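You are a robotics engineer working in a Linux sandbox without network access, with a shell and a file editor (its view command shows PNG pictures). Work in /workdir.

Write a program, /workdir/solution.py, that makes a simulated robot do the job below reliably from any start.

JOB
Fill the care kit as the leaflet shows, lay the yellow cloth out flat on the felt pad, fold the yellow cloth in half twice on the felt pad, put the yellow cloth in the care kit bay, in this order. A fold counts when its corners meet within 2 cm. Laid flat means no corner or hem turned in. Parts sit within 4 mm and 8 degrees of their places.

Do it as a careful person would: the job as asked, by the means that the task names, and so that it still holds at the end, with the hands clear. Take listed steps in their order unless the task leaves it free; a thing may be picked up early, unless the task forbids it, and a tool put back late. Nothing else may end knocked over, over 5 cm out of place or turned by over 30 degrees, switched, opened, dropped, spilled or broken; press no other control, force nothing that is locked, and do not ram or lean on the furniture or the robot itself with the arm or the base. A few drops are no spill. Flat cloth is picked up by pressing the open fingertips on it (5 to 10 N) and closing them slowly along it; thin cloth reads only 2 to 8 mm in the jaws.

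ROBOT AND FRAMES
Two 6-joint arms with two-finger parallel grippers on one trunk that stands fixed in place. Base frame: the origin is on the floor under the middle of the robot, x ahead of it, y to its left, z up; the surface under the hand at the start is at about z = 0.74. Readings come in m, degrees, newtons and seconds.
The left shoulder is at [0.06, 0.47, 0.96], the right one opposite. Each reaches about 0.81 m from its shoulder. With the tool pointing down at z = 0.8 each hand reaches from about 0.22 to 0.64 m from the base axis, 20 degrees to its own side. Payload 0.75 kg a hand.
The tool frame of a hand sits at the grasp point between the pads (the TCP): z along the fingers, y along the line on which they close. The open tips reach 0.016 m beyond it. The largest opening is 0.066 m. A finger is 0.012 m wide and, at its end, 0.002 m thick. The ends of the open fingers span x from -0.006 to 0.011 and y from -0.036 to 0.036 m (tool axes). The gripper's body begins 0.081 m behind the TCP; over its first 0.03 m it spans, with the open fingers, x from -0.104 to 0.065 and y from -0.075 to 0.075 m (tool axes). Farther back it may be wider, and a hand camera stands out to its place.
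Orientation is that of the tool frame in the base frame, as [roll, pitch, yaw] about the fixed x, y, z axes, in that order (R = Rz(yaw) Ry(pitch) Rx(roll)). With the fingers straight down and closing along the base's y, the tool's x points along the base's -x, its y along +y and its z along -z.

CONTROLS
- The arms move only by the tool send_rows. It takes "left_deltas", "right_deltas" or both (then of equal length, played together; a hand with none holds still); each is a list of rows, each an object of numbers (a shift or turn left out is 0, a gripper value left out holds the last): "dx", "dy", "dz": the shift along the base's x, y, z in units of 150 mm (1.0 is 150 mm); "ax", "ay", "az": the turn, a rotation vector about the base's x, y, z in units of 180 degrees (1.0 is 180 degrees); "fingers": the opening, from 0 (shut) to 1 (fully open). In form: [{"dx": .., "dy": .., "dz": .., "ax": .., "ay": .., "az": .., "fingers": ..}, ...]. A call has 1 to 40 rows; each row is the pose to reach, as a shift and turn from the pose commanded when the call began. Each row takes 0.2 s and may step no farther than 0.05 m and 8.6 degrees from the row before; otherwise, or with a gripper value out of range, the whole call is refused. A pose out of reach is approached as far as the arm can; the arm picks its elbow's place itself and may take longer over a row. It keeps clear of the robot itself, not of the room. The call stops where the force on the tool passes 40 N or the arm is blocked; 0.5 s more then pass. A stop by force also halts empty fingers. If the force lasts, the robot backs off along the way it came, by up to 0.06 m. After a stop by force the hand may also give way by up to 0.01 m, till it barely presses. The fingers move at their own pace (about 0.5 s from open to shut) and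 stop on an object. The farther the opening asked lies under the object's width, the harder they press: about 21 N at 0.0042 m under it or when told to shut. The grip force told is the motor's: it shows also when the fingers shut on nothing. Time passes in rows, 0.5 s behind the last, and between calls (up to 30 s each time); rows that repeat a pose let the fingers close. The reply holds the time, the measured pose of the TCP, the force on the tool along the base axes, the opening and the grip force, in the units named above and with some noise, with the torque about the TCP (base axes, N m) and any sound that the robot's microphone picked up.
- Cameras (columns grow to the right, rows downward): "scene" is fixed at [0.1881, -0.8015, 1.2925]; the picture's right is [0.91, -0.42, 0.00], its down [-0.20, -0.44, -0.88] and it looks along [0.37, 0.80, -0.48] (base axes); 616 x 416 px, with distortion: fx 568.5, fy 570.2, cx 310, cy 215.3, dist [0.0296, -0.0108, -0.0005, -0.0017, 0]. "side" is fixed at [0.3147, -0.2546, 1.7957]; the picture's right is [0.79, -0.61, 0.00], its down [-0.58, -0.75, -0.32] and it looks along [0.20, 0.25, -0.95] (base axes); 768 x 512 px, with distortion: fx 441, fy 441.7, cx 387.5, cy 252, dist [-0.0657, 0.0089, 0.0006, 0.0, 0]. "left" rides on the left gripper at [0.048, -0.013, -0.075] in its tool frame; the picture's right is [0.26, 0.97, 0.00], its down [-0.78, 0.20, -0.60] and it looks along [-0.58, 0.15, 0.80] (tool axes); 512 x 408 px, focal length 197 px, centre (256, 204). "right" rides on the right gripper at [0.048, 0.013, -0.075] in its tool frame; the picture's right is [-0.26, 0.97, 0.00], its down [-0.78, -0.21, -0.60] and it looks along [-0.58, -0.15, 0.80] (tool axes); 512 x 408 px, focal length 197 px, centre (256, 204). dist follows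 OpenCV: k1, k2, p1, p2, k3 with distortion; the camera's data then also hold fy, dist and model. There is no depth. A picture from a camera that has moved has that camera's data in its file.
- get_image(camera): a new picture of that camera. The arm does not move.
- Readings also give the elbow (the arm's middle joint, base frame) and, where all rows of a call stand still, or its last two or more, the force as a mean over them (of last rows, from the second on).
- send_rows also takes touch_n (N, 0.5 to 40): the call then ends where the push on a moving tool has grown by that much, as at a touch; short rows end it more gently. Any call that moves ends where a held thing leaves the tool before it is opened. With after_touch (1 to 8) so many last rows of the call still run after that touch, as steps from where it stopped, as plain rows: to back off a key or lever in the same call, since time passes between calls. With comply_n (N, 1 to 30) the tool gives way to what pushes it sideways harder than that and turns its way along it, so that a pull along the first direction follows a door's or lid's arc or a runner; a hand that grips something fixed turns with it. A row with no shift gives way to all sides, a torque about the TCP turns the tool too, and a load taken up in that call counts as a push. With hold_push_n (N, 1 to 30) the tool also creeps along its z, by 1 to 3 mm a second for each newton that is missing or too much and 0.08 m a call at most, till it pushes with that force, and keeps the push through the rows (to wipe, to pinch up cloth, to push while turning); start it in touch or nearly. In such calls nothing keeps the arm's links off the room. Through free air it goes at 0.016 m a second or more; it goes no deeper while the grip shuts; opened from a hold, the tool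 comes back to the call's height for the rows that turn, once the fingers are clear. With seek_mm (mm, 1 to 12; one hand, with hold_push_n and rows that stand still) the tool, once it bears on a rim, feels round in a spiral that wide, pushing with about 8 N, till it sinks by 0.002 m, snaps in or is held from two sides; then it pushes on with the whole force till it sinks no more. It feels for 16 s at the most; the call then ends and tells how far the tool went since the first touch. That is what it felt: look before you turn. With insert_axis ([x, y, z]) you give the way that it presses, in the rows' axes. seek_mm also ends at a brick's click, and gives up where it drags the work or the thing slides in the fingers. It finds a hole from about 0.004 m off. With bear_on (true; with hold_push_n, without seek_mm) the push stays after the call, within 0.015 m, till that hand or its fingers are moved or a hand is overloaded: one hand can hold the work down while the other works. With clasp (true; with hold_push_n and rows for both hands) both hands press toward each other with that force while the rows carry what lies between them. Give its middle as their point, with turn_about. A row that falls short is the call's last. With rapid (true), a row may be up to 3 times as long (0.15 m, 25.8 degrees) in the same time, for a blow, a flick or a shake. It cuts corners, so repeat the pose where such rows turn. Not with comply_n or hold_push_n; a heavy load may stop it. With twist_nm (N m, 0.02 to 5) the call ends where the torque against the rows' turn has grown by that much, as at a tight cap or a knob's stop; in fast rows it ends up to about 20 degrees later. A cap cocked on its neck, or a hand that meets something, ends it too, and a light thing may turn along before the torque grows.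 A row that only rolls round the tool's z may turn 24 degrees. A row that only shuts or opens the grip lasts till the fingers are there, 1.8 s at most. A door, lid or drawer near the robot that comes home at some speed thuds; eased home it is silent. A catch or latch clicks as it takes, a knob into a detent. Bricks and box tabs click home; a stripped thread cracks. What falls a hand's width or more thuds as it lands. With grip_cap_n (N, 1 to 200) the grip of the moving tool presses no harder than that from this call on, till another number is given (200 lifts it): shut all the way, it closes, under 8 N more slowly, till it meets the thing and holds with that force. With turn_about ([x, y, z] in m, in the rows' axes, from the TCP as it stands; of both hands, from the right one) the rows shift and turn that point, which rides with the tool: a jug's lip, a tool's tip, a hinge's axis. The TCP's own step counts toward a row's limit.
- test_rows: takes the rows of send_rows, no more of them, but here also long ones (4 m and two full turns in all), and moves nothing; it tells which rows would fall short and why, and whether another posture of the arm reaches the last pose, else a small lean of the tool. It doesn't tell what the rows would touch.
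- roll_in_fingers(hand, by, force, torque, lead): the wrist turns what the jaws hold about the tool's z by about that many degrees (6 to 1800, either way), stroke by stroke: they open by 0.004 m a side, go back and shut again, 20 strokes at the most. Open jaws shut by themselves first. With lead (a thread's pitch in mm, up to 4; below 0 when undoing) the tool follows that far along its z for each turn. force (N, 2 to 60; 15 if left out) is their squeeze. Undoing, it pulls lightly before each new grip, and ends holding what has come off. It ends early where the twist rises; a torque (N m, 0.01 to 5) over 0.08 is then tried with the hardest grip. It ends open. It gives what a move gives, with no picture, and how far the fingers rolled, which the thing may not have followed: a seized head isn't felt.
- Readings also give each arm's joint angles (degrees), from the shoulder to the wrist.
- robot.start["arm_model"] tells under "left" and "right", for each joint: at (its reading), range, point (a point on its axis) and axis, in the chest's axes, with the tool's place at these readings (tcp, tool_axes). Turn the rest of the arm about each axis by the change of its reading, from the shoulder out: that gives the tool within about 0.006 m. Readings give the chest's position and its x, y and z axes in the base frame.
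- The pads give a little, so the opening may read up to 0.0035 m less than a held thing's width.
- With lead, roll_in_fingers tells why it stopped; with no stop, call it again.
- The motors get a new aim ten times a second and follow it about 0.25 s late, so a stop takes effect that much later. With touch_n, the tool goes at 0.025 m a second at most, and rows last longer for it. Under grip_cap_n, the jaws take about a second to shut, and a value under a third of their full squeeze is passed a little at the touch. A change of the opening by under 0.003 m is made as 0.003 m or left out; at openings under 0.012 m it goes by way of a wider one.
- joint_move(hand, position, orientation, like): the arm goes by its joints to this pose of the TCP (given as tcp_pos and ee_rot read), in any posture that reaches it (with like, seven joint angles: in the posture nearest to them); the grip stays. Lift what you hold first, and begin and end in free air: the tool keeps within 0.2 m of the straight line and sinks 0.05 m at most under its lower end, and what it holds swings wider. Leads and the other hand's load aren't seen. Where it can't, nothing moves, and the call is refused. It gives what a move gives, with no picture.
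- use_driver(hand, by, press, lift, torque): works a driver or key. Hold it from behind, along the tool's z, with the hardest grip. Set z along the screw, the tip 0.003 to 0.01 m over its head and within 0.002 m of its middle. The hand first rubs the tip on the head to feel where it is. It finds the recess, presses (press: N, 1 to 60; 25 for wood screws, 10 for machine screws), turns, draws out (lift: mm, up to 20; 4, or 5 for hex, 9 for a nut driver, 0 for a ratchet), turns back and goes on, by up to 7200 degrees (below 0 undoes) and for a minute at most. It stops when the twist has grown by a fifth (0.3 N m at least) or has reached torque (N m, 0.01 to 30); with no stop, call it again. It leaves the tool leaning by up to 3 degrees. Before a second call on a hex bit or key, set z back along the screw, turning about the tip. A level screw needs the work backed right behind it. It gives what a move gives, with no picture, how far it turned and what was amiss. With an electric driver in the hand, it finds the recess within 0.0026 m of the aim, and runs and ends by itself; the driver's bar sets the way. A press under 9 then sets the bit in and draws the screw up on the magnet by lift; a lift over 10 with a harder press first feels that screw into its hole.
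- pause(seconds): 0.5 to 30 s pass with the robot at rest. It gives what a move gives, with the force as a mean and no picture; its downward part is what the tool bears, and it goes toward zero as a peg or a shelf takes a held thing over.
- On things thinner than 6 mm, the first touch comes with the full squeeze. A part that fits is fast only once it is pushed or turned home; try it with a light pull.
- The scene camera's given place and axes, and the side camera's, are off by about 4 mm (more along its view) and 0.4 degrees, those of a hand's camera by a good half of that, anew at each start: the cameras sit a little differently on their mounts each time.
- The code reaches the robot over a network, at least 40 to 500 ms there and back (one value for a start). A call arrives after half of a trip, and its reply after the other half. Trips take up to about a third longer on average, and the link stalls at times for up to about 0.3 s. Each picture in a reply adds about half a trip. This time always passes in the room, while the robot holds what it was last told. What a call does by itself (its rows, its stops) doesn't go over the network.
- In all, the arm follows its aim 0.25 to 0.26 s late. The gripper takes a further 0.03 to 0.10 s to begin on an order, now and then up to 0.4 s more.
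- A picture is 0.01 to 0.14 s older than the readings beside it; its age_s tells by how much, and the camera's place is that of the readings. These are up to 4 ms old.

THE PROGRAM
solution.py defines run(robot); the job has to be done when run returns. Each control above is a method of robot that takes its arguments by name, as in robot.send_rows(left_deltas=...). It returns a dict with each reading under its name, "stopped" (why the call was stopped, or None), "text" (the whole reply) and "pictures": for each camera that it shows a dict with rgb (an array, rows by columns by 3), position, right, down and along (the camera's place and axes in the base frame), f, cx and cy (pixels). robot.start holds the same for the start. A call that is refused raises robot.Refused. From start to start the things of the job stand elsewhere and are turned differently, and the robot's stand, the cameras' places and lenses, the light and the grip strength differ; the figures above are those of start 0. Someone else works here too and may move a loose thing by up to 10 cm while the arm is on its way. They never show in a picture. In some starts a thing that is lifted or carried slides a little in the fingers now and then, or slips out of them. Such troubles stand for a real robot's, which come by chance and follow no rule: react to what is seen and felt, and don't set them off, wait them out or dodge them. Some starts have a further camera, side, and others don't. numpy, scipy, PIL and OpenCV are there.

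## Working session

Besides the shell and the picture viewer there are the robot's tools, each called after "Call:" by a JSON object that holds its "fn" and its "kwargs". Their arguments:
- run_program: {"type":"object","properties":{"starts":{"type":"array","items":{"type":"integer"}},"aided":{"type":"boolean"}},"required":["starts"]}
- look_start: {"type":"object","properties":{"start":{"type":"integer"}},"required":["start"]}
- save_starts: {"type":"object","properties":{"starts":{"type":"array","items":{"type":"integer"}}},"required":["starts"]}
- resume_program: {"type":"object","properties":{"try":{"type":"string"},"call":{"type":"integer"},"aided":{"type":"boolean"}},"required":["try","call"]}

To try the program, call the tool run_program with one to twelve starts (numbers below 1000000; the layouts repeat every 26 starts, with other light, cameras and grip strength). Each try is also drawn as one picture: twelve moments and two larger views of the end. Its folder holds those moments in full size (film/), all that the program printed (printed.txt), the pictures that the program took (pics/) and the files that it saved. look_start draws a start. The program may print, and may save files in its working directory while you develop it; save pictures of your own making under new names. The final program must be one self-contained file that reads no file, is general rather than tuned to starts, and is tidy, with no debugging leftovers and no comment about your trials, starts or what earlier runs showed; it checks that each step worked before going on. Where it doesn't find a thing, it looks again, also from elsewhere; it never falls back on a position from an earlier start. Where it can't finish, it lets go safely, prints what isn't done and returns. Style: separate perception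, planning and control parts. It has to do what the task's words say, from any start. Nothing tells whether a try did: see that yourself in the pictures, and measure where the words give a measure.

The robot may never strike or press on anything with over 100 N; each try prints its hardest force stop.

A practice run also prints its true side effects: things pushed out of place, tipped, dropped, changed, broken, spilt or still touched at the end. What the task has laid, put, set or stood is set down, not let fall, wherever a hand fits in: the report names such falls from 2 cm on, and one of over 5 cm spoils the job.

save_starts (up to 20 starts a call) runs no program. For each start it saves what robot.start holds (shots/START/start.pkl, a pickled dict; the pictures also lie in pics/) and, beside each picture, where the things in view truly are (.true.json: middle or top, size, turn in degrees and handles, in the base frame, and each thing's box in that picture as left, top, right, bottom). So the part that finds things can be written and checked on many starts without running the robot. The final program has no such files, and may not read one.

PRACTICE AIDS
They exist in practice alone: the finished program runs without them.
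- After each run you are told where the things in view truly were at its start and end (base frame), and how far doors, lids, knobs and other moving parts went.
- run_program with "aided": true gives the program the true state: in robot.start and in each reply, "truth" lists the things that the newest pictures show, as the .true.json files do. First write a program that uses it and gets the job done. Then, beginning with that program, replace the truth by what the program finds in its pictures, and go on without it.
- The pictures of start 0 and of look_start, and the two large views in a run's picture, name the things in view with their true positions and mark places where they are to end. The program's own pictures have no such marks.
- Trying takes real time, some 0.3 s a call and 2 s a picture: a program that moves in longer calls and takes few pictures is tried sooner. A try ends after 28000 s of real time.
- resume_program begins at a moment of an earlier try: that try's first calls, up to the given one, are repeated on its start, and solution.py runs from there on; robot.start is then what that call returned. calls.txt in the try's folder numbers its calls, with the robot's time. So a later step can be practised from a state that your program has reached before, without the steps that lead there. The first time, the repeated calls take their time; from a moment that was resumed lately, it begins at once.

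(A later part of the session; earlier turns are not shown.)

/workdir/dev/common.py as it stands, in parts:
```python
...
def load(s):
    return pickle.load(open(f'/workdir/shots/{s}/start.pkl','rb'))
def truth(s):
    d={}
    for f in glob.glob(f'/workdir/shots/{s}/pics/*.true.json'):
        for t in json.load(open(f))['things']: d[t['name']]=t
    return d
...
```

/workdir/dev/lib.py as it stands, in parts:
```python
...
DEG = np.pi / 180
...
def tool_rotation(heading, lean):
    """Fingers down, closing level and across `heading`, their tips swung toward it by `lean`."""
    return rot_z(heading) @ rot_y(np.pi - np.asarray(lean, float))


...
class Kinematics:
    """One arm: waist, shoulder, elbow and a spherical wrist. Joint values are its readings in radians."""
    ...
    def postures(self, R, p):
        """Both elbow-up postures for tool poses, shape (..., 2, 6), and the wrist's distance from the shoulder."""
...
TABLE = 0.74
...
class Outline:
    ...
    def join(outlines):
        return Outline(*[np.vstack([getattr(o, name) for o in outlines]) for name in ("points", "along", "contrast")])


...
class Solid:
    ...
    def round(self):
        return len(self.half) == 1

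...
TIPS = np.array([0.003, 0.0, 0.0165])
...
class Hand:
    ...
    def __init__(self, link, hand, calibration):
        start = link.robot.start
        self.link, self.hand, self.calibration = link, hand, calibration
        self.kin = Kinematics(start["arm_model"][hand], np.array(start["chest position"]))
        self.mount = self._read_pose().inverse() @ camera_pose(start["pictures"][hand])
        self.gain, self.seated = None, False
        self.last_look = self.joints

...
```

```bash
cd /workdir; cat dev/src/f_job.py; cat dev/cx.py; cat dev/m_c1.py dev/m_c0.py dev/m_fill.py dev/ck.py dev/rec.py dev/build.py dev/sl.py
```

```text
# ======================================================================================
# The job
# ======================================================================================


class Mishap(Exception):
    """A step did not work out."""


class Job:
    def __init__(self, robot):
        self.link = Link(robot)
        self.calibration = Calibration(("left", "right"), Scene.LANDMARKS)
        self.left, self.right = self.arms = [Arm(self.link, hand, self.calibration) for hand in ("left", "right")]
        self.scene = Scene(self.link, self.calibration)
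        self.parked = set()
        self.held = None

    # ---- getting about

    def park(self, arm):
        if arm not in self.parked:
            pose = Pose(tool_rotation(0, 15 * DEG), np.array([0.38, arm.kin.shoulder[1], 1.0]))
            for posture in route(arm.kin, arm.posture, arm.kin.inverse(pose, Kinematics.EASY), self.scene.others()):
                arm.swing(posture)
            self.parked.add(arm)

    def travel(self, arm, posture):
        self.park(self.left if arm is self.right else self.right)
        self.parked.discard(arm)
        for stop in route(arm.kin, arm.posture, posture, self.scene.others(), self.held):
            arm.swing(stop)

    def look_at(self, arm, target, distance, turn=0, lean=5):
        posture = viewpoint(arm, np.array(target), distance, turn * DEG, lean * DEG, self.scene.others())
        if posture is None:
            raise Mishap("there is no place to look from")
        self.travel(arm, posture)
        arm.grip(OPENING)
        return self.scene.look(arm)

    # ---- the survey

    def find_landmark(self, name, arm, targets):
        for target in targets:
            if self.scene.find_landmark(name, arm, self.look_at(arm, [*target, TABLE], 0.38)):
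                return self.scene.things[name].pose.p
        raise Mishap(f"the {name} is not found")

    def survey(self):
        """Finds the things, and calibrates each arm by views of them from unlike postures."""
        tray = self.find_landmark("tray", self.right, [(0.53, -0.08), (0.5, 0.1), (0.55, -0.3)])
        for view in ((0.28, 60, 0), (0.30, -50, 20), (0.33, 0, 40)):
            self.look_at(self.right, tray, *view)
        for view in ((0.32, 0, 15), (0.30, -40, 35)):
            self.look_at(self.left, tray, *view)
        pad = self.find_landmark("pad", self.left, [(0.55, tray[1] + 0.32), (0.55, 0.4), (0.5, 0.15)])
        views = [self.look_at(self.left, pad, *view) for view in ((0.30, 60, 0), (0.30, -60, 10), (0.33, 20, 30))]
        views += self.overview()
        self.scene.find("leaflet", views)
        views = views[3:]
        for name in ["stick block"] + [part.name for part in PARTS if not part.swatch]:
            self.scene.find(name, views)
        self.scene.find_sticks(views)

    def overview(self):
        x, y, _ = self.scene.things["tray"].pose.p
        return [self.look_at(self.right, [x + ahead, y + aside, TABLE], 0.30, turn, 5)
                for ahead, aside, turn in ((-0.07, -0.2, 0), (0.1, -0.15, 50), (0.15, -0.22, 0))]

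    # ---- the parts

    def pick(self, part, grasp):
        arm, planned = grasp.arm, self.scene.things[part.name].pose
        held = Thing(part.shape, grasp.tool.inverse() @ planned)
        hover = hover_pose(arm.kin, grasp, self.scene.others())
        arm.grip(grasp.gap)
        self.travel(arm, arm.kin.inverse(aloft(hover), grasp.posture, reach=0.6035))
        arm.glide(hover)
        if not self.scene.refine(part.name, self.scene.look(arm)):
            raise Mishap(f"the {part.name} is no longer where it was")
        tool = self.scene.things[part.name].pose @ held.pose.inverse()
        arm.glide(tool.raised(0.02), tool, pace=0.015)
        arm.settle(tool, PADS, tolerance=0.0008, tries=2)
        arm.grip(0)
        miss = tool.step_to(arm.pose)
        miss = np.r_[(tool.R.T @ miss[:3]) * [1, 1, 0], (tool.R.T @ miss[3:]) * [1, 0, 1]]
        held = Thing(part.shape, Pose(rot_exp(miss[:3]), miss[3:]).inverse() @ held.pose)
        del self.scene.things[part.name]
        LOG(f"  gripped {arm.gap * 1000:.1f} of {grasp.width * 1000:.1f}")
        self.held = held
        arm.glide(arm.pose.raised(0.02), pace=0.007)
        self.check_hold(arm, grasp.width)

    def check_hold(self, arm, width):
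        if abs(arm.gap - width + 0.0015) > 0.004:
            self.held = None
            raise Mishap("the part is not in the fingers")
        held = self.scene.fit_held(arm.pose, self.scene.look(arm, self.held), self.held)
        if held is None:
            raise Mishap("the part is not made out in the fingers")
        self.held = held

    def insert(self, part, grasp, nominal):
        arm = grasp.arm
        seat = self.scene.things["tray"].pose.inverse() @ grasp.tool @ nominal
        depth = TRAY_HEIGHT - part.pocket.bottom

        def tool(height):
            return (self.scene.things["tray"].pose @ seat).raised(depth + height) @ self.held.pose.inverse()

        arm.glide(aloft(arm.pose, self.held))
        self.travel(arm, arm.kin.inverse(aloft(tool(0), self.held), grasp.posture, reach=0.6035))
        arm.glide(tool(0.02))
        self.check_hold(arm, grasp.width)
        for attempt in range(9):
            arm.glide(tool(0.004), pace=0.01)
            self.check_hold(arm, grasp.width)
            aside = 0.0013 * heading_vector(2.4 * attempt) * (attempt > 1)
            arm.settle(tool(0.003).shifted(aside), self.held.pose.p)
            LOG("  before", self.foot(arm, seat) - [0, 0, 1000 * depth])
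            arm.glide(tool(-0.0055).shifted(aside), pace=0.004)
            LOG("  down", self.foot(arm, seat) - [0, 0, 1000 * depth])
            if self.foot(arm, seat)[2] < 1000 * depth - 2:
                arm.glide(tool(-depth - 0.0005), pace=0.004)
                LOG("  floor", self.foot(arm, seat))
                if self.foot(arm, seat)[2] < 3.5:
                    break
        self.calibration.loosen("tray", [0.2 * DEG, 0.0007, 0.0007])
        arm.grip(grasp.gap)
        self.held = None
        self.scene.riders[part.name] = seat
        arm.glide(arm.pose.raised(0.02), pace=0.007)
        arm.glide(aloft(arm.pose))
        self.scene.look(arm)

    def foot(self, arm, seat):
        return ((self.scene.things["tray"].pose.local((arm.pose @ self.held.pose).p) - seat.p) * 1000).round(1)

    def bring(self, part):
        start = self.scene.things[part.name].pose
        goal = self.scene.things["tray"].pose @ part.seat
        pick, place, pose = plan_carry(self.arms, part, start, goal, self.scene.others(part.name))
        LOG(part.name, pick.hold, round(pick.cost, 1), round(place.cost, 1), pose is goal)
        self.pick(part, pick)
        self.insert(part, place, pick.tool.inverse() @ start)
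"""cloth experiment helpers (development only)"""
import sys; sys.path.insert(0,'/workdir/dev')
from lib import *
from rec import *
import traceback,ck
PT=TABLE+0.003
class C:
    def __init__(s,robot,run,n):
        s.r=Rec(robot); s.J=ck.load(s.r,run,n); s.a=s.J.left; s.ims=[]
    def truth(s,tag=''):
        t=s.r.truth.get('yellow cloth')
        if t: print(tag,(np.array(t['own_corners'])*1000).round().astype(int).tolist(),'top',t['top_z'],'open',t['lies_open'])
        return t
    def snap(s,tag='',cams=('side',)):
        s.r.tag=tag
        for c in cams: s.J.link.picture(c)
        return s.truth(tag)
    def rot(s,p,psi=None,least=0,reach=.585):
        d=np.array(p[:2])-s.a.kin.shoulder[:2]
        psi=np.arctan2(d[1],d[0]) if psi is None else psi*DEG
        for th in range(least,95,2):
            R=tool_rotation(psi,th*DEG)
            if s.a.kin.postures(R,np.array(p)-R@TIPS)[1]<reach: return R
        print('no reach',p); return R
    def pose(s,p,psi=None,least=0):
        R=s.rot(p,psi,least); return Pose(R,np.array(p,float)-R@TIPS)
    def tip(s): return s.a.pose.apply(TIPS)
    def away(s):
        s.a.glide(s.a.pose.raised(.06),pace=.03); s.J.parked.discard(s.a); s.J.park(s.a)
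    def pinch(s,xy,psi=None,least=0,gap=.04,depth=.012,z=PT,rows=8):
        a=s.a; P=s.pose([*xy,z],psi,least)
        a.grip(gap); s.J.travel(a,a.kin.inverse(P.raised(.07),Kinematics.EASY,reach=.604))
        a.glide(P.raised(.015),P.raised(.002),pace=.02)
        a.glide(P,pace=.01,push=-UP*depth*500)
        z0=s.tip()[2]
        s.shut(rows)
        print('pinch',np.round(xy,3),'tip',s.tip().round(4),'z0',round(z0,4),'gap',a.gap)
    def carry(s,pts,psi=None,least=0,pace=.02):
        s.a.glide(*[s.pose(p,psi,least) for p in pts],pace=pace)
    def corners(s): return np.array(s.r.truth['yellow cloth']['own_corners'])+[-.004,.003,0]
    def shut(s,rows=8):
        a=s.a; aim=a.aim
        for k in range(4):
            n=max(1,int(a.gap/.005))
            try: a._send([aim]*(n+1),list(np.linspace(a.gap,0,n+1)[1:])+[0]); return
            except Interrupted as e: print('  int',a.gap,round(s.tip()[2]-PT,4))
    def nip(s,xy,h=.004,psi=None,gap=.055,least=0):
        a=s.a; P=s.pose([*xy,PT+h],psi,least)
        a.grip(gap); s.J.travel(a,a.kin.inverse(P.raised(.07),Kinematics.EASY,reach=.604))
        a.glide(P.raised(.012),P,pace=.02); a.settle(P,TIPS,.0006,2); s.shut(); print('nip',np.round(xy,3),'z',round(s.tip()[2]-PT,4),'gap',a.gap)
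    def slide(s,pts,push=3,gap=0.,psi=None,pace=.012):
        a=s.a; P=[s.pose([*p[:2],PT],psi) for p in pts]
        a.grip(gap); s.J.travel(a,a.kin.inverse(P[0].raised(.06),Kinematics.EASY,reach=.604))
        a.glide(P[0].raised(.015),P[0].raised(.002),pace=.02)
        a.glide(*P,pace=pace,push=-UP*push); e=s.tip(); a.glide(a.pose.raised(.01),a.pose.raised(.05)); print('slid to',e.round(3),np.round(pts[-1][:2],3))
    def sweep(s,pts,h=.004,gap=0.,psi=None,pace=.012):
        a=s.a; P=[s.pose([*p[:2],PT+h],psi) for p in pts]
        a.grip(gap); s.J.travel(a,a.kin.inverse(P[0].raised(.06),Kinematics.EASY,reach=.604))
        a.glide(P[0].raised(.015),P[0],pace=.02); z=s.tip()[2]
        a.glide(*P[1:],pace=pace); print('swept z',round(z-PT,4),round(s.tip()[2]-PT,4)); a.glide(a.pose.raised(.01),a.pose.raised(.05))
    def park(s): s.J.parked.discard(s.a); s.J.park(s.a)
    def head(s,p,d,period=np.pi):
        az=np.arctan2(*(np.array(p[:2])-s.a.kin.shoulder[:2])[::-1]); return np.degrees(az+wrap(np.arctan2(d[1],d[0])-az,period))
    def scoop(s,hem,inward,bite=.02,gap=.04,push=4,roll=1.3,layers=1):
        a=s.a; psi=s.head(hem,np.cross(inward,UP)); inner=np.r_[hem[:2],PT]+inward*bite
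        def P(g):
            p=inner-inward*g/2; R=rot_exp(np.cross(inward,UP)*roll*DEG)@s.rot(inner,psi); return Pose(R,p-R@TIPS)
        a.grip(gap); s.J.travel(a,a.kin.inverse(P(gap).raised(.06),Kinematics.EASY,reach=.604))
        a.glide(P(gap).raised(.02),P(gap).raised(.004),pace=.02); a.settle(P(gap).raised(.004),TIPS,.001,1)
        a.glide(P(gap),pace=.01,push=-UP*push); z0=s.tip()[2]
        for k in range(4):
            gs=np.linspace(a.gap,0,max(1,int(a.gap/.005))+1)[1:]; q=a.posture
            qs=[a.kin.inverse(P(g),q,reach=.604) for g in gs]
            try: a._send([a._lead(t,np.sign(qs[-1]-q),-UP*push) for t in qs+qs[-1:]],list(gs)+[0]); break
            except Interrupted: print(' int',a.gap)
        print('scoop z0',round(z0-PT,4),'gap',a.gap,((s.tip()-inner)*1000).round(1)); return psi
    def bis(s,i):
        K=s.corners(); return K[i]*[1,1,0]+UP*PT, unit((unit(K[i-1]-K[i])+unit(K[(i+1)%4]-K[i]))*[1,1,0])
    def take(s,i,n=None,h=None,inset=.014):
        for k in range(3):
            s.J.link.picture('side'); k0,n0=s.bis(i); m=n0 if n is None else unit(n); p=k0+m*(inset+.004*k); psi=s.head(p,m)
            if h is None: s.pinch(p[:2],psi,gap=.044,depth=.008)
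            else: s.nip(p[:2],h,psi,gap=.044)
            if s.a.gap>0.0008: return p,psi
            s.a.grip(.044); s.a.glide(s.a.pose.raised(.03))
        raise Mishap('no hold')
    def arc(s,p,q,height,psi,psi2=None,end=.012):
        psi2=psi if psi2 is None else psi2; q=np.r_[q[:2],PT+end]; P=[]
        for t in np.linspace(0,1,9)[1:]:
            u=(1-np.cos(np.pi*t))/2*.5+t*.5
            P.append(s.pose(p+(q-p)*u+UP*height*np.sin(np.pi*t),psi+(psi2-psi)*u))
        s.a.glide(*P,pace=.02)
    def release(s,gap=.03): s.a.grip(gap)
def main(body,run,n):
    def run_(robot):
        c=C(robot,run,n)
        try: body(c)
        except Exception: print(traceback.format_exc()[-330:])
        ck.save(c.J,c.r); c.r.done()
    return run_
def _gfold(s,p,q,psi,k=1.0,psi2=None,end=.012,round_=.3):
    psi2=psi if psi2 is None else psi2; p=np.r_[p[:2],PT]; q=np.r_[q[:2],PT+end]; D=np.linalg.norm(q-p); P=[]
    for t in np.linspace(0,1,13)[1:]:
        h=k*D/2*((1-round_)*(1-abs(2*t-1))+round_*np.sin(np.pi*t))
        P.append(s.pose(p+(q-p)*t+UP*h,psi+(psi2-psi)*t))
    s.a.glide(*P,pace=.02)
C.gfold=_gfold
def _top(s,tag,at=(.53,.22),d=.30,turn=0):
    s.r.tag=tag; s.a.glide(s.a.pose.raised(.01),s.a.pose.raised(.06),pace=.03); v=s.J.look_at(s.a,[*at,.745],d,turn,5); s.truth(tag); return v
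C.top=_top
def reaching(kin,tip,turn=0.,lean=0.,out=0.,reach=.592):
    tip=np.array(tip,float); d=tip-kin.shoulder; az=np.arctan2(d[1],d[0]); outs=np.arange(out,125,.5)*DEG
    R=rot_z(az)@rot_y(-outs)@tool_rotation(turn*DEG,lean*DEG); q,span=kin.postures(R,tip-R@TIPS); span=np.maximum(span,.592+(q[:,0,1]-kin.limits[1,1]+4*DEG)*.2)
    i=np.argmax(span<reach) if span.min()<reach else np.argmin(span)
    if span[i]>.603: print('no reach',tip,span[i])
    return Pose(R[i],tip-R[i]@TIPS)
def stance(kin,tip,inward,backs=(0,1),things=()):
    """turn, lean, back for a pinch"""
    tip=np.array(tip,float); d=tip-kin.shoulder; az=np.arctan2(d[1],d[0]); h=np.arctan2(inward[1],inward[0])
    w=np.array(list(itertools.product(range(-60,61,5),range(-40,56,2),backs)),float); turn=wrap(h+w[:,0]*DEG+w[:,2]*np.pi-az)
    R=tool_rotation(az+turn,w[:,1]*DEG); q,span=kin.postures(R,tip-R@TIPS); ok=kin.within_limits(q[:,0],3*DEG)&(span<.596)&(np.abs(q[:,0,5])<165*DEG)
    cost=np.where(ok,(w[:,0]/15)**2+(w[:,1]/25)**2+w[:,2]*1.5+(np.maximum(0,span-.58)/.012)**2,np.inf); i=np.argmin(cost)
    assert np.isfinite(cost[i]); return turn[i]/DEG,w[i,1],int(w[i,2])
def _turn(s,a):
    y=a.pose.R[:,1]; d=a.pose.apply(TIPS)-a.kin.shoulder; return wrap(np.arctan2(-y[0],y[1])-np.arctan2(d[1],d[0]))/DEG
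def _lean(s,a): return np.arccos(-a.pose.R[2,2])/DEG
C.turn=_turn; C.lean=_lean
def _both(s,ways,pace=.025,rapid=False):
    """ways: list of (left(x,y,z,turn,least), right(...)[,rows])"""
    arms=[s.J.left,s.J.right]; last=np.array([[*a.pose.apply(TIPS),*a.st] for a in arms]); rows=[]
    for w in ways:
        t=np.array(w[:2],float); n=w[2] if len(w)>2 else int(max(np.linalg.norm((t-last)[:,:3],axis=1).max()/pace,np.abs(t-last)[:,3:].max()/6))+1
        rows+=list(np.linspace(last,t,n+1)[1:]); last=t
    sc={}
    for i,a in enumerate(arms):
        q=a.posture; qs=[]
        for r in rows: q=a.kin.inverse(reaching(a.kin,r[i,:3],*r[i,3:]),q,reach=.6045,margin=1*DEG); qs.append(q)
        sc[a]=a.script(qs); a.st=last[i,3:]
    perform(sc,rapid=rapid)
C.both=_both
C.tips=lambda s:[a.pose.apply(TIPS) for a in s.J.arms]
def _travel(self,arm,posture):
    self.parked.discard(arm)
    for stop in route(arm.kin,arm.posture,posture,self.scene.others(),self.held): arm.swing(stop)
def _use(s,h): s.a=getattr(s.J,h)
C.use=_use
def _open2(s,gap=.04): perform({a:[a._lead(a.posture,0)]*2 for a in s.J.arms},[None,gap])
C.open2=_open2
def solo(on):
    if not hasattr(Job,'t0'): Job.t0=Job.travel
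    Job.travel=Job.t0 if on else _travel
def _grab(s,hand,p,inward,gap=.044,push=4,backs=(0,1),h=None):
    s.use(hand); a=s.a; p=np.r_[p[:2],PT+(h or 0)]; turn,lean,a.back=stance(a.kin,p,inward,backs); a.st=np.array([turn,lean,0]); P=reaching(a.kin,p,turn,lean,0,.6)
    a.grip(gap); s.J.travel(a,a.kin.inverse(P.raised(.07),Kinematics.EASY,reach=.604))
    if h is None: a.glide(P.raised(.015),P.raised(.003),pace=.02); a.settle(P.raised(.003),TIPS,.0015,1); a.glide(P,pace=.01,push=-UP*push)
    else: a.glide(P.raised(.012),P,pace=.02); a.settle(P,TIPS,.001,2)
    z0=s.tip()[2]; s.shut()
    print('grab',hand,((s.tip()-p)*1000).round(1),'z0',round((z0-PT)*1000,1),'turn',round(turn),'lean',lean,'back',a.back,'gap',a.gap); s.use('left')
def _at(s,hand,p,inward,out=0):
    a=getattr(s.J,hand); turn,lean,_=stance(a.kin,p,inward,(a.back,)); return [*p,turn,lean,out]
def _air(s,hand,p,inward,out=0):
    a=getattr(s.J,hand); d=np.array(p)-a.kin.shoulder; return [*p,np.clip(wrap(np.arctan2(inward[1],inward[0])+a.back*np.pi-np.arctan2(d[1],d[0]))/DEG,-150,150),0,out]
def _up(s,hand,h): a=getattr(s.J,hand); return [*(a.pose.apply(TIPS)+UP*h),*a.st]
C.at=_at; C.air=_air; C.up=_up
C.grab=_grab
def _tturn(s,hand,p,n,period=np.pi):
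    d=np.array(p)-getattr(s.J,hand).kin.shoulder; return wrap(np.arctan2(n[1],n[0])-np.arctan2(d[1],d[0]),period)/DEG
C.tturn=_tturn
def _one(s,hand,ways,pace=.025):
    a=getattr(s.J,hand); last=np.array([*a.pose.apply(TIPS),*a.st]); rows=[]
    for w in ways:
        t=np.array(w,float); n=int(max(np.linalg.norm((t-last)[:3])/pace,np.abs(t-last)[3:].max()/6))+1; rows+=list(np.linspace(last,t,n+1)[1:]); last=t
    q=a.posture; qs=[]
    for r in rows: q=a.kin.inverse(reaching(a.kin,r[:3],*r[3:]),q,reach=.6045,margin=1*DEG); qs.append(q)
    a.st=last[3:]; a.follow(qs)
C.one=_one
def _rightaway(s):
    a=s.J.right; t=a.pose.apply(TIPS); s.one('right',[s.up('right',.015),[*(t+[-.02,-.03,.07]),*a.st],[.33,-.12,.92,0,20,0]],.04)
C.rightaway=_rightaway
def _near(s):
    s.J.link.picture('side'); K=s.corners(); o=np.argsort(K[:,0])[:2]; r,l=o[np.argsort(K[o,1])]; K[:,2]=PT; return K,r,l
def _grab2(s,K,r,l,inset=.012):
    e=unit(K[l]-K[r]); n=np.cross(e,UP); a=unit(n+e); b=unit(n-e)
    s.grab('right',K[r]+a*inset,a); s.grab('left',K[l]+b*inset,b)
def _W(s,x,z,y,f=None,D=.262,yaw=0):
    f=f or s.air; R=rot_z(yaw*DEG); p=np.array([x,y,PT+z]); return (f('left',p+R@[0,D,0],R@[1,-1,0]),f('right',p,R@[1,1,0]))
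C.near=_near; C.grab2=_grab2; C.W=_W
def _sure(s,hand,p,n,inset=.015,**k):
    a=getattr(s.J,hand)
    for t in range(3):
        s.grab(hand,p+n*(inset+.003*t),n,**k)
        if a.gap>.001: return
        a.grip(.044); a.glide(a.pose.raised(.03))
    raise Mishap('no hold')
def _grab2(s,K,r,l,inset=.015):
    s.park(); e=unit(K[l]-K[r]); n=np.cross(e,UP); s.sure('right',K[r],unit(n+e),inset); s.sure('left',K[l],unit(n-e),inset)
C.sure=_sure; C.grab2=_grab2
import sys; sys.path.insert(0,'/workdir/dev')
from cx import *
def body(c):
    solo(False); c.snap(); K=c.corners(); K[:,2]=PT; n=np.array([0,1.,0]); x=K[0,0]+.066
    c.sure('left',K[0]+[.066,0,0],n,.014,gap=.04); c.snap('pinched',('left',))
    A=lambda y,z,f=c.air: f('left',np.array([x,y,PT+z]),n)
    c.one('left',[c.up('left',.04),A(.17,.17),A(.16,.30),A(.09,.30)],.03); c.r.pause(seconds=1); c.snap('hang',('scene','left'))
    c.one('left',[A(.09,.27),A(.25,.11),A(.23,.125),A(.15,.05)],.025); c.snap('over',('left',)); K=c.corners(); K[:,2]=PT
    c.one('left',[c.at('left',(K[1]+K[2])/2+[.066,.014,.014],n)],.015); c.release(.04); c.top('fold2',(.48,.17),.2)
run=main(body,'058_start0',244)
import sys; sys.path.insert(0,'/workdir/dev')
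from lib import *
from rec import *
import traceback,ck
def run(robot):
    r=Rec(robot); J=Job(r)
    try:
        J.survey(); J.park(J.right); ck.save(J,r,'surveyed')
        print(J.scene.things['pad'].pose.p,J.scene.things['pad'].pose.yaw/DEG, J.left.offsets/DEG)
    except Exception: traceback.print_exc(file=sys.stdout)
    r.done()
import sys; sys.path.insert(0,'/workdir/dev')
from lib import *
from rec import *
import traceback,dbg
def run(robot):
    r=Rec(robot); J=Job(r)
    try:
        J.survey(); print('survey done',r.last['clock'],r.n)
        for p in PARTS:
            r.tag=p.name; J.bring(p); t=r.truth[p.name]; T=r.truth['care kit tray']
            LOG(' TRUE',(upright(*T['centre'][:2],TABLE,(T['yaw']+90)*DEG).local([*t['centre'][:2],t['foot_top_z'][0]])*1000).round(1),t['tilt'],t['yaw']-T['yaw'],T['centre'],r.last['clock'],r.n)
    except Exception: traceback.print_exc(file=sys.stdout)
    r.done(); dbg.dump()
"""checkpoints of a Job for resume_program (development only)"""
import pickle,glob,lib
def _ids():
    d={'shape:'+n:s for n,s in lib.SHAPES.items()}; d.update({'part:'+p.name:p for p in lib.PARTS}); return d
def save(job,rec,tag=''):
    back={id(v):k for k,v in _ids().items()}; back[id(rec)]='robot'
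    rec.pause(seconds=0.5)
    class P(pickle.Pickler):
        def persistent_id(s,o): return back.get(id(o))
    keep=job.link.readings; job.link.readings=None
    P(open(f'ck_{rec.n}.pkl','wb')).dump((job,rec.n,rec.truth)); job.link.readings=keep
    print('checkpoint',tag,'call',rec.n)
def load(rec,run,n):
    ids=_ids(); ids['robot']=rec
    class U(pickle.Unpickler):
        def persistent_load(s,k): return ids[k]
    job,rec.n,truth=U(open(f'/workdir/runs/{run}/ck_{n}.pkl','rb')).load(); rec.truth=truth|rec.truth
    job.link.readings=rec.start; return job
"""recording wrapper round the robot (development only)"""
import pickle,time,numpy as np
MODEL=pickle.load(open('/workdir/shots/0/start.pkl','rb'))['arm_model']
class Rec:
    def __init__(s,robot):
        s._r=robot; s.Refused=robot.Refused; s.start=robot.start; s.log=[]; s.n=0; s.truth={}; s.last={k:v for k,v in robot.start.items() if k!='pictures'}; s.t0=time.time(); s.tag=''
        s._t(robot.start)
    def _t(s,r):
        for t in r.get('truth') or []: s.truth[t['name']]=t
    def __getattr__(s,name):
        f=getattr(s._r,name)
        def g(**kw):
            s.n+=1; r=f(**kw); s._t(r)
            if name=='get_image':
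                c=kw['camera']; s.log.append(dict(cam=c,pic=r['pictures'][c],read=s.last,truth=dict(s.truth),tag=s.tag,n=s.n))
            else: s.last={k:v for k,v in r.items() if k not in('pictures','truth')}
            return r
        return g
    def done(s,**extra):
        pickle.dump(dict(start=s.start,log=s.log,**extra),open('log.pkl','wb')); print('real',round(time.time()-s.t0),'sim',s.last['clock'],'calls',s.n,'pics',len(s.log))
"""usage: build.py [dev main file]  -> dev/lib.py (always) and solution.py"""
import glob,sys
src=''.join(open(f).read() for f in sorted(glob.glob('/workdir/dev/src/[a-z]_*.py')))
open('/workdir/dev/lib.py','w').write(src)
if len(sys.argv)>1:
    open('/workdir/solution.py','w').write(src if sys.argv[1]=='final' else open('/workdir/dev/'+sys.argv[1]).read())
"""sheet of the pictures of a run: sl.py run cams cols size [from] [to]"""
import sys; from common import *; save("a",np.zeros((20,20,3),np.uint8))
d=sorted(glob.glob('/workdir/runs/*/log.pkl'))[-1] if sys.argv[1]=='last' else glob.glob(f'/workdir/runs/{sys.argv[1]}*/log.pkl')[0]
L=pickle.load(open(d,'rb'))['log']
cams=sys.argv[2].split(','); cols=int(sys.argv[3]); sz=int(sys.argv[4]) if len(sys.argv)>4 else 400
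def crop(c,p,e):
    if c in('left','right'):
        if os.environ.get('FULL'): return p['rgb']
        r=p['rgb'].astype(int); m=((r[...,0]>r[...,2]+70)&(r[...,1]>r[...,2]+55)&(r[...,1]>.75*r[...,0])).astype(np.uint8); m=cv2.morphologyEx(m,cv2.MORPH_OPEN,np.ones((5,5)))
        n,l,st,_=cv2.connectedComponentsWithStats(m)
        if n<2: return p['rgb']
        x,y,w,h=st[1+np.argmax(st[1:,4]),:4]; W=int(max(w,h/.8)+24)
        return cv2.getRectSubPix(p['rgb'],(W,int(W*.8)),(float(x+w/2),float(y+h/2)))
    pad=e['truth'].get('felt pad',{}).get('top',[.555,.215])
    R=np.array([p['right'],p['down'],p['along']]); q=R@(np.array([pad[0]-.02,pad[1],.76 if c=='side' else .85])-p['position']); u=q[:2]/q[2]*p['f']+[p['cx'],p['cy']]; w=.36*p['f']/q[2]
    return cv2.getRectSubPix(p['rgb'],(int(2*w),int(1.6*w)),tuple(map(float,u)))
ims=[]
for i,e in enumerate(L):
    if e['cam'] in cams:
        im=cv2.resize(crop(e['cam'],e['pic'],e),(sz,int(sz*.8)),interpolation=cv2.INTER_CUBIC); cv2.putText(im,f"{i} {e['tag']}",(4,14),0,.45,(255,0,0),1); ims.append(im)
a=int(sys.argv[5]) if len(sys.argv)>5 else 0; b=int(sys.argv[6]) if len(sys.argv)>6 else None
save('a',sheet(ims[a:b],cols)); print(d,len(ims))
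```

View /workdir/start0/pics/000_scene.png

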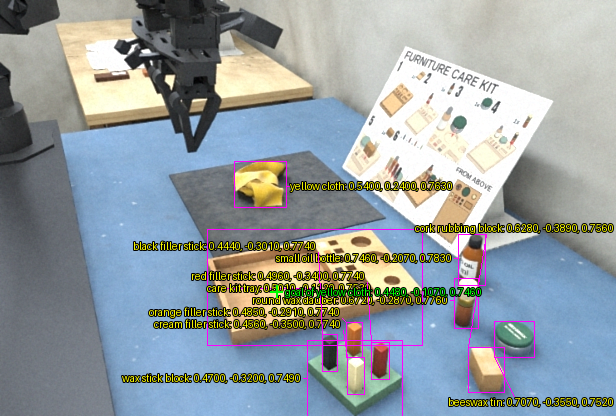

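View /workdir/start0/pics/000_side.png

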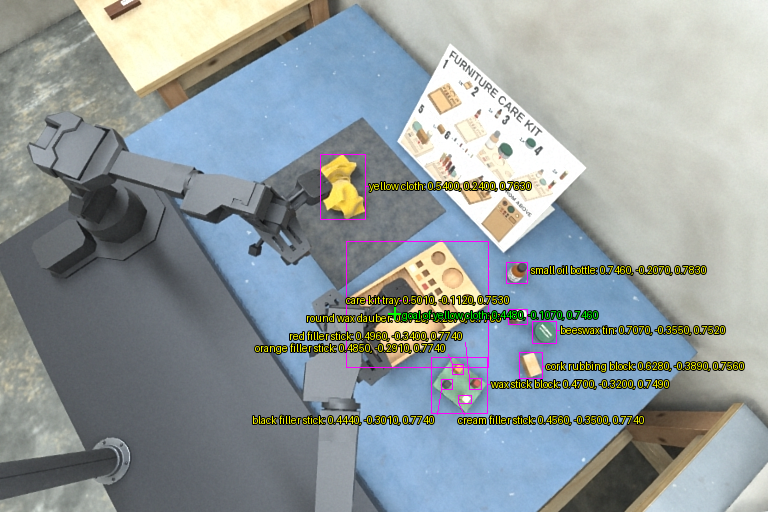

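```bash
cd /workdir/dev; cat common.py; cat > t24.py <<'E'
from lib import *
import pickle,glob,json
st=pickle.load(open('/workdir/shots/0/start.pkl','rb'))
k=Kinematics(st['arm_model']['right'],np.array(st['chest position']))
print(k.hand,k.upper,k.fore,k.limits/DEG,k.shoulder)
for z in (0.003,.02,.05,.11,.2,.3):
    out=[]
    for lean in (0,20,30,38,45,55,65,75,85,95):
        r=np.arange(.5,.9,.002); R=np.repeat(tool_rotation(0,lean*DEG)[None],len(r),0)
        q,span=k.postures(R,np.c_[k.shoulder[0]+r,np.full(len(r),k.shoulder[1]),np.full(len(r),TABLE+z)]-R@TIPS)
        ok=(span<.598)&(q[:,0,1]<k.limits[1,1]-2*DEG); i=np.flatnonzero(ok).max()
        out.append(f'{lean}:{r[i]:.3f}({(np.pi-lean*DEG-q[i,0,1]-q[i,0,2])/DEG:.0f})')
    print(z,' '.join(out))
for s in range(26):
    T={}
    for f in glob.glob(f'/workdir/shots/{s}/pics/*.true.json'):
        j=json.load(open(f)); 
        for t in (j if isinstance(j,list) else j.get('things',j)): T[t['name']]=t
    p=T['felt pad']; t=T['care kit tray']; st=pickle.load(open(f'/workdir/shots/{s}/start.pkl','rb'))
    print(s,p.get('top'),t['centre'][:2],round(t['yaw']+90),np.round(st['chest position'],3), 'side' in st['pictures'])
E
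python t24.py
```

```text
import pickle, json, numpy as np, cv2, glob, os
def load(s):
    return pickle.load(open(f'/workdir/shots/{s}/start.pkl','rb'))
def truth(s):
    d={}
    for f in glob.glob(f'/workdir/shots/{s}/pics/*.true.json'):
        for t in json.load(open(f))['things']: d[t['name']]=t
    return d
def save(name,rgb): cv2.imwrite(f'/workdir/view/{name}.png',cv2.cvtColor(np.ascontiguousarray(rgb),cv2.COLOR_RGB2BGR))
def sheet(ims,cols,size=None):
    if size: ims=[cv2.resize(i,size,interpolation=cv2.INTER_AREA) for i in ims]
    h=max(i.shape[0] for i in ims); w=max(i.shape[1] for i in ims)
    rows=(len(ims)+cols-1)//cols
    out=np.zeros((rows*h,cols*w,3),np.uint8)
    for k,i in enumerate(ims):
        if i.ndim==2: i=np.dstack([i]*3)
        out[(k//cols)*h:(k//cols)*h+i.shape[0],(k%cols)*w:(k%cols)*w+i.shape[1]]=i
    return out
0.19972693859367094 0.30582839959689806 0.29995409648811266 [[-175.  175.]
 [-104.   70.]
 [   2.  178.]
 [-175.  175.]
 [-105.  126.]
 [-175.  175.]] [ 0.0599 -0.47    0.9601]
0.003 0:0.590(78) 20:0.662(56) 30:0.692(43) 38:0.712(32) 45:0.726(21) 55:0.736(5) 65:0.734(-12) 75:0.716(-31) 85:0.676(-53) 95:0.592(-80)
0.02 0:0.594(82) 20:0.666(59) 30:0.696(46) 38:0.718(35) 45:0.732(25) 55:0.744(9) 65:0.746(-8) 75:0.732(-27) 85:0.700(-47) 95:0.640(-71)
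0.05 0:0.592(84) 20:0.668(64) 30:0.702(52) 38:0.726(41) 45:0.742(31) 55:0.758(15) 65:0.762(-2) 75:0.756(-19) 85:0.734(-38) 95:0.690(-60)
0.11 0:0.584(90) 20:0.660(69) 30:0.698(58) 38:0.724(48) 45:0.746(39) 55:0.772(27) 65:0.786(11) 75:0.788(-6) 85:0.776(-25) 95:0.752(-43)
0.2 0:0.560(99) 20:0.640(79) 30:0.678(66) 38:0.708(57) 45:0.732(48) 55:0.762(35) 65:0.788(23) 75:0.804(9) 85:0.810(-6) 95:0.800(-24)
0.3 0:0.516(110) 20:0.596(88) 30:0.638(77) 38:0.672(67) 45:0.700(58) 55:0.736(46) 65:0.766(32) 75:0.788(18) 85:0.804(5) 95:0.810(-8)
0 [0.555, 0.215, 0.743] [0.501, -0.112] -5 [-0.   -0.    0.96] True
1 [0.555, 0.165, 0.743] [0.507, -0.142] 0 [0.   0.   0.96] True
2 [0.555, 0.265, 0.743] [0.493, -0.066] 4 [0.   0.   0.96] True
3 [0.555, 0.365, 0.743] [0.575, 0.036] 1 [-0.    0.    0.96] True
4 [0.555, 0.265, 0.743] [0.479, -0.076] 1 [-0.    0.    0.96] True
5 [0.555, 0.215, 0.743] [0.518, -0.095] -3 [ 0.   -0.    0.96] True
6 [0.555, 0.165, 0.743] [0.545, -0.154] 0 [ 0.   -0.    0.96] True
7 [0.555, 0.165, 0.743] [0.511, -0.157] 4 [0.   0.   0.96] True
8 [0.555, 0.265, 0.743] [0.501, -0.068] 2 [-0.   -0.    0.96] True
9 [0.555, 0.365, 0.743] [0.492, 0.053] -3 [ 0.   -0.    0.96] True
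10 [0.555, 0.265, 0.743] [0.482, -0.046] -2 [0.   0.   0.96] True
11 [0.555, 0.215, 0.743] [0.507, -0.124] 2 [0.   0.   0.96] True
12 [0.555, 0.215, 0.743] [0.557, -0.109] -4 [-0.    0.    0.96] True
13 [0.605, 0.215, 0.743] [0.562, -0.122] -1 [-0.   -0.    0.96] True
14 [0.555, 0.265, 0.743] [0.489, -0.037] 1 [0.   0.   0.96] True
15 [0.555, 0.165, 0.743] [0.506, -0.164] 7 [0.   0.   0.96] True
16 [0.555, 0.265, 0.743] [0.515, -0.061] 5 [-0.   -0.    0.96] True
17 [0.555, 0.165, 0.743] [0.528, -0.158] -7 [0.   0.   0.96] TrueTraceback (most recent call last):
  File "/workdir/dev/t24.py", line 19, in <module>
    p=T['felt pad']; t=T['care kit tray']; st=pickle.load(open(f'/workdir/shots/{s}/start.pkl','rb'))
      ~^^^^^^^^^^^^
KeyError: 'felt pad'
```

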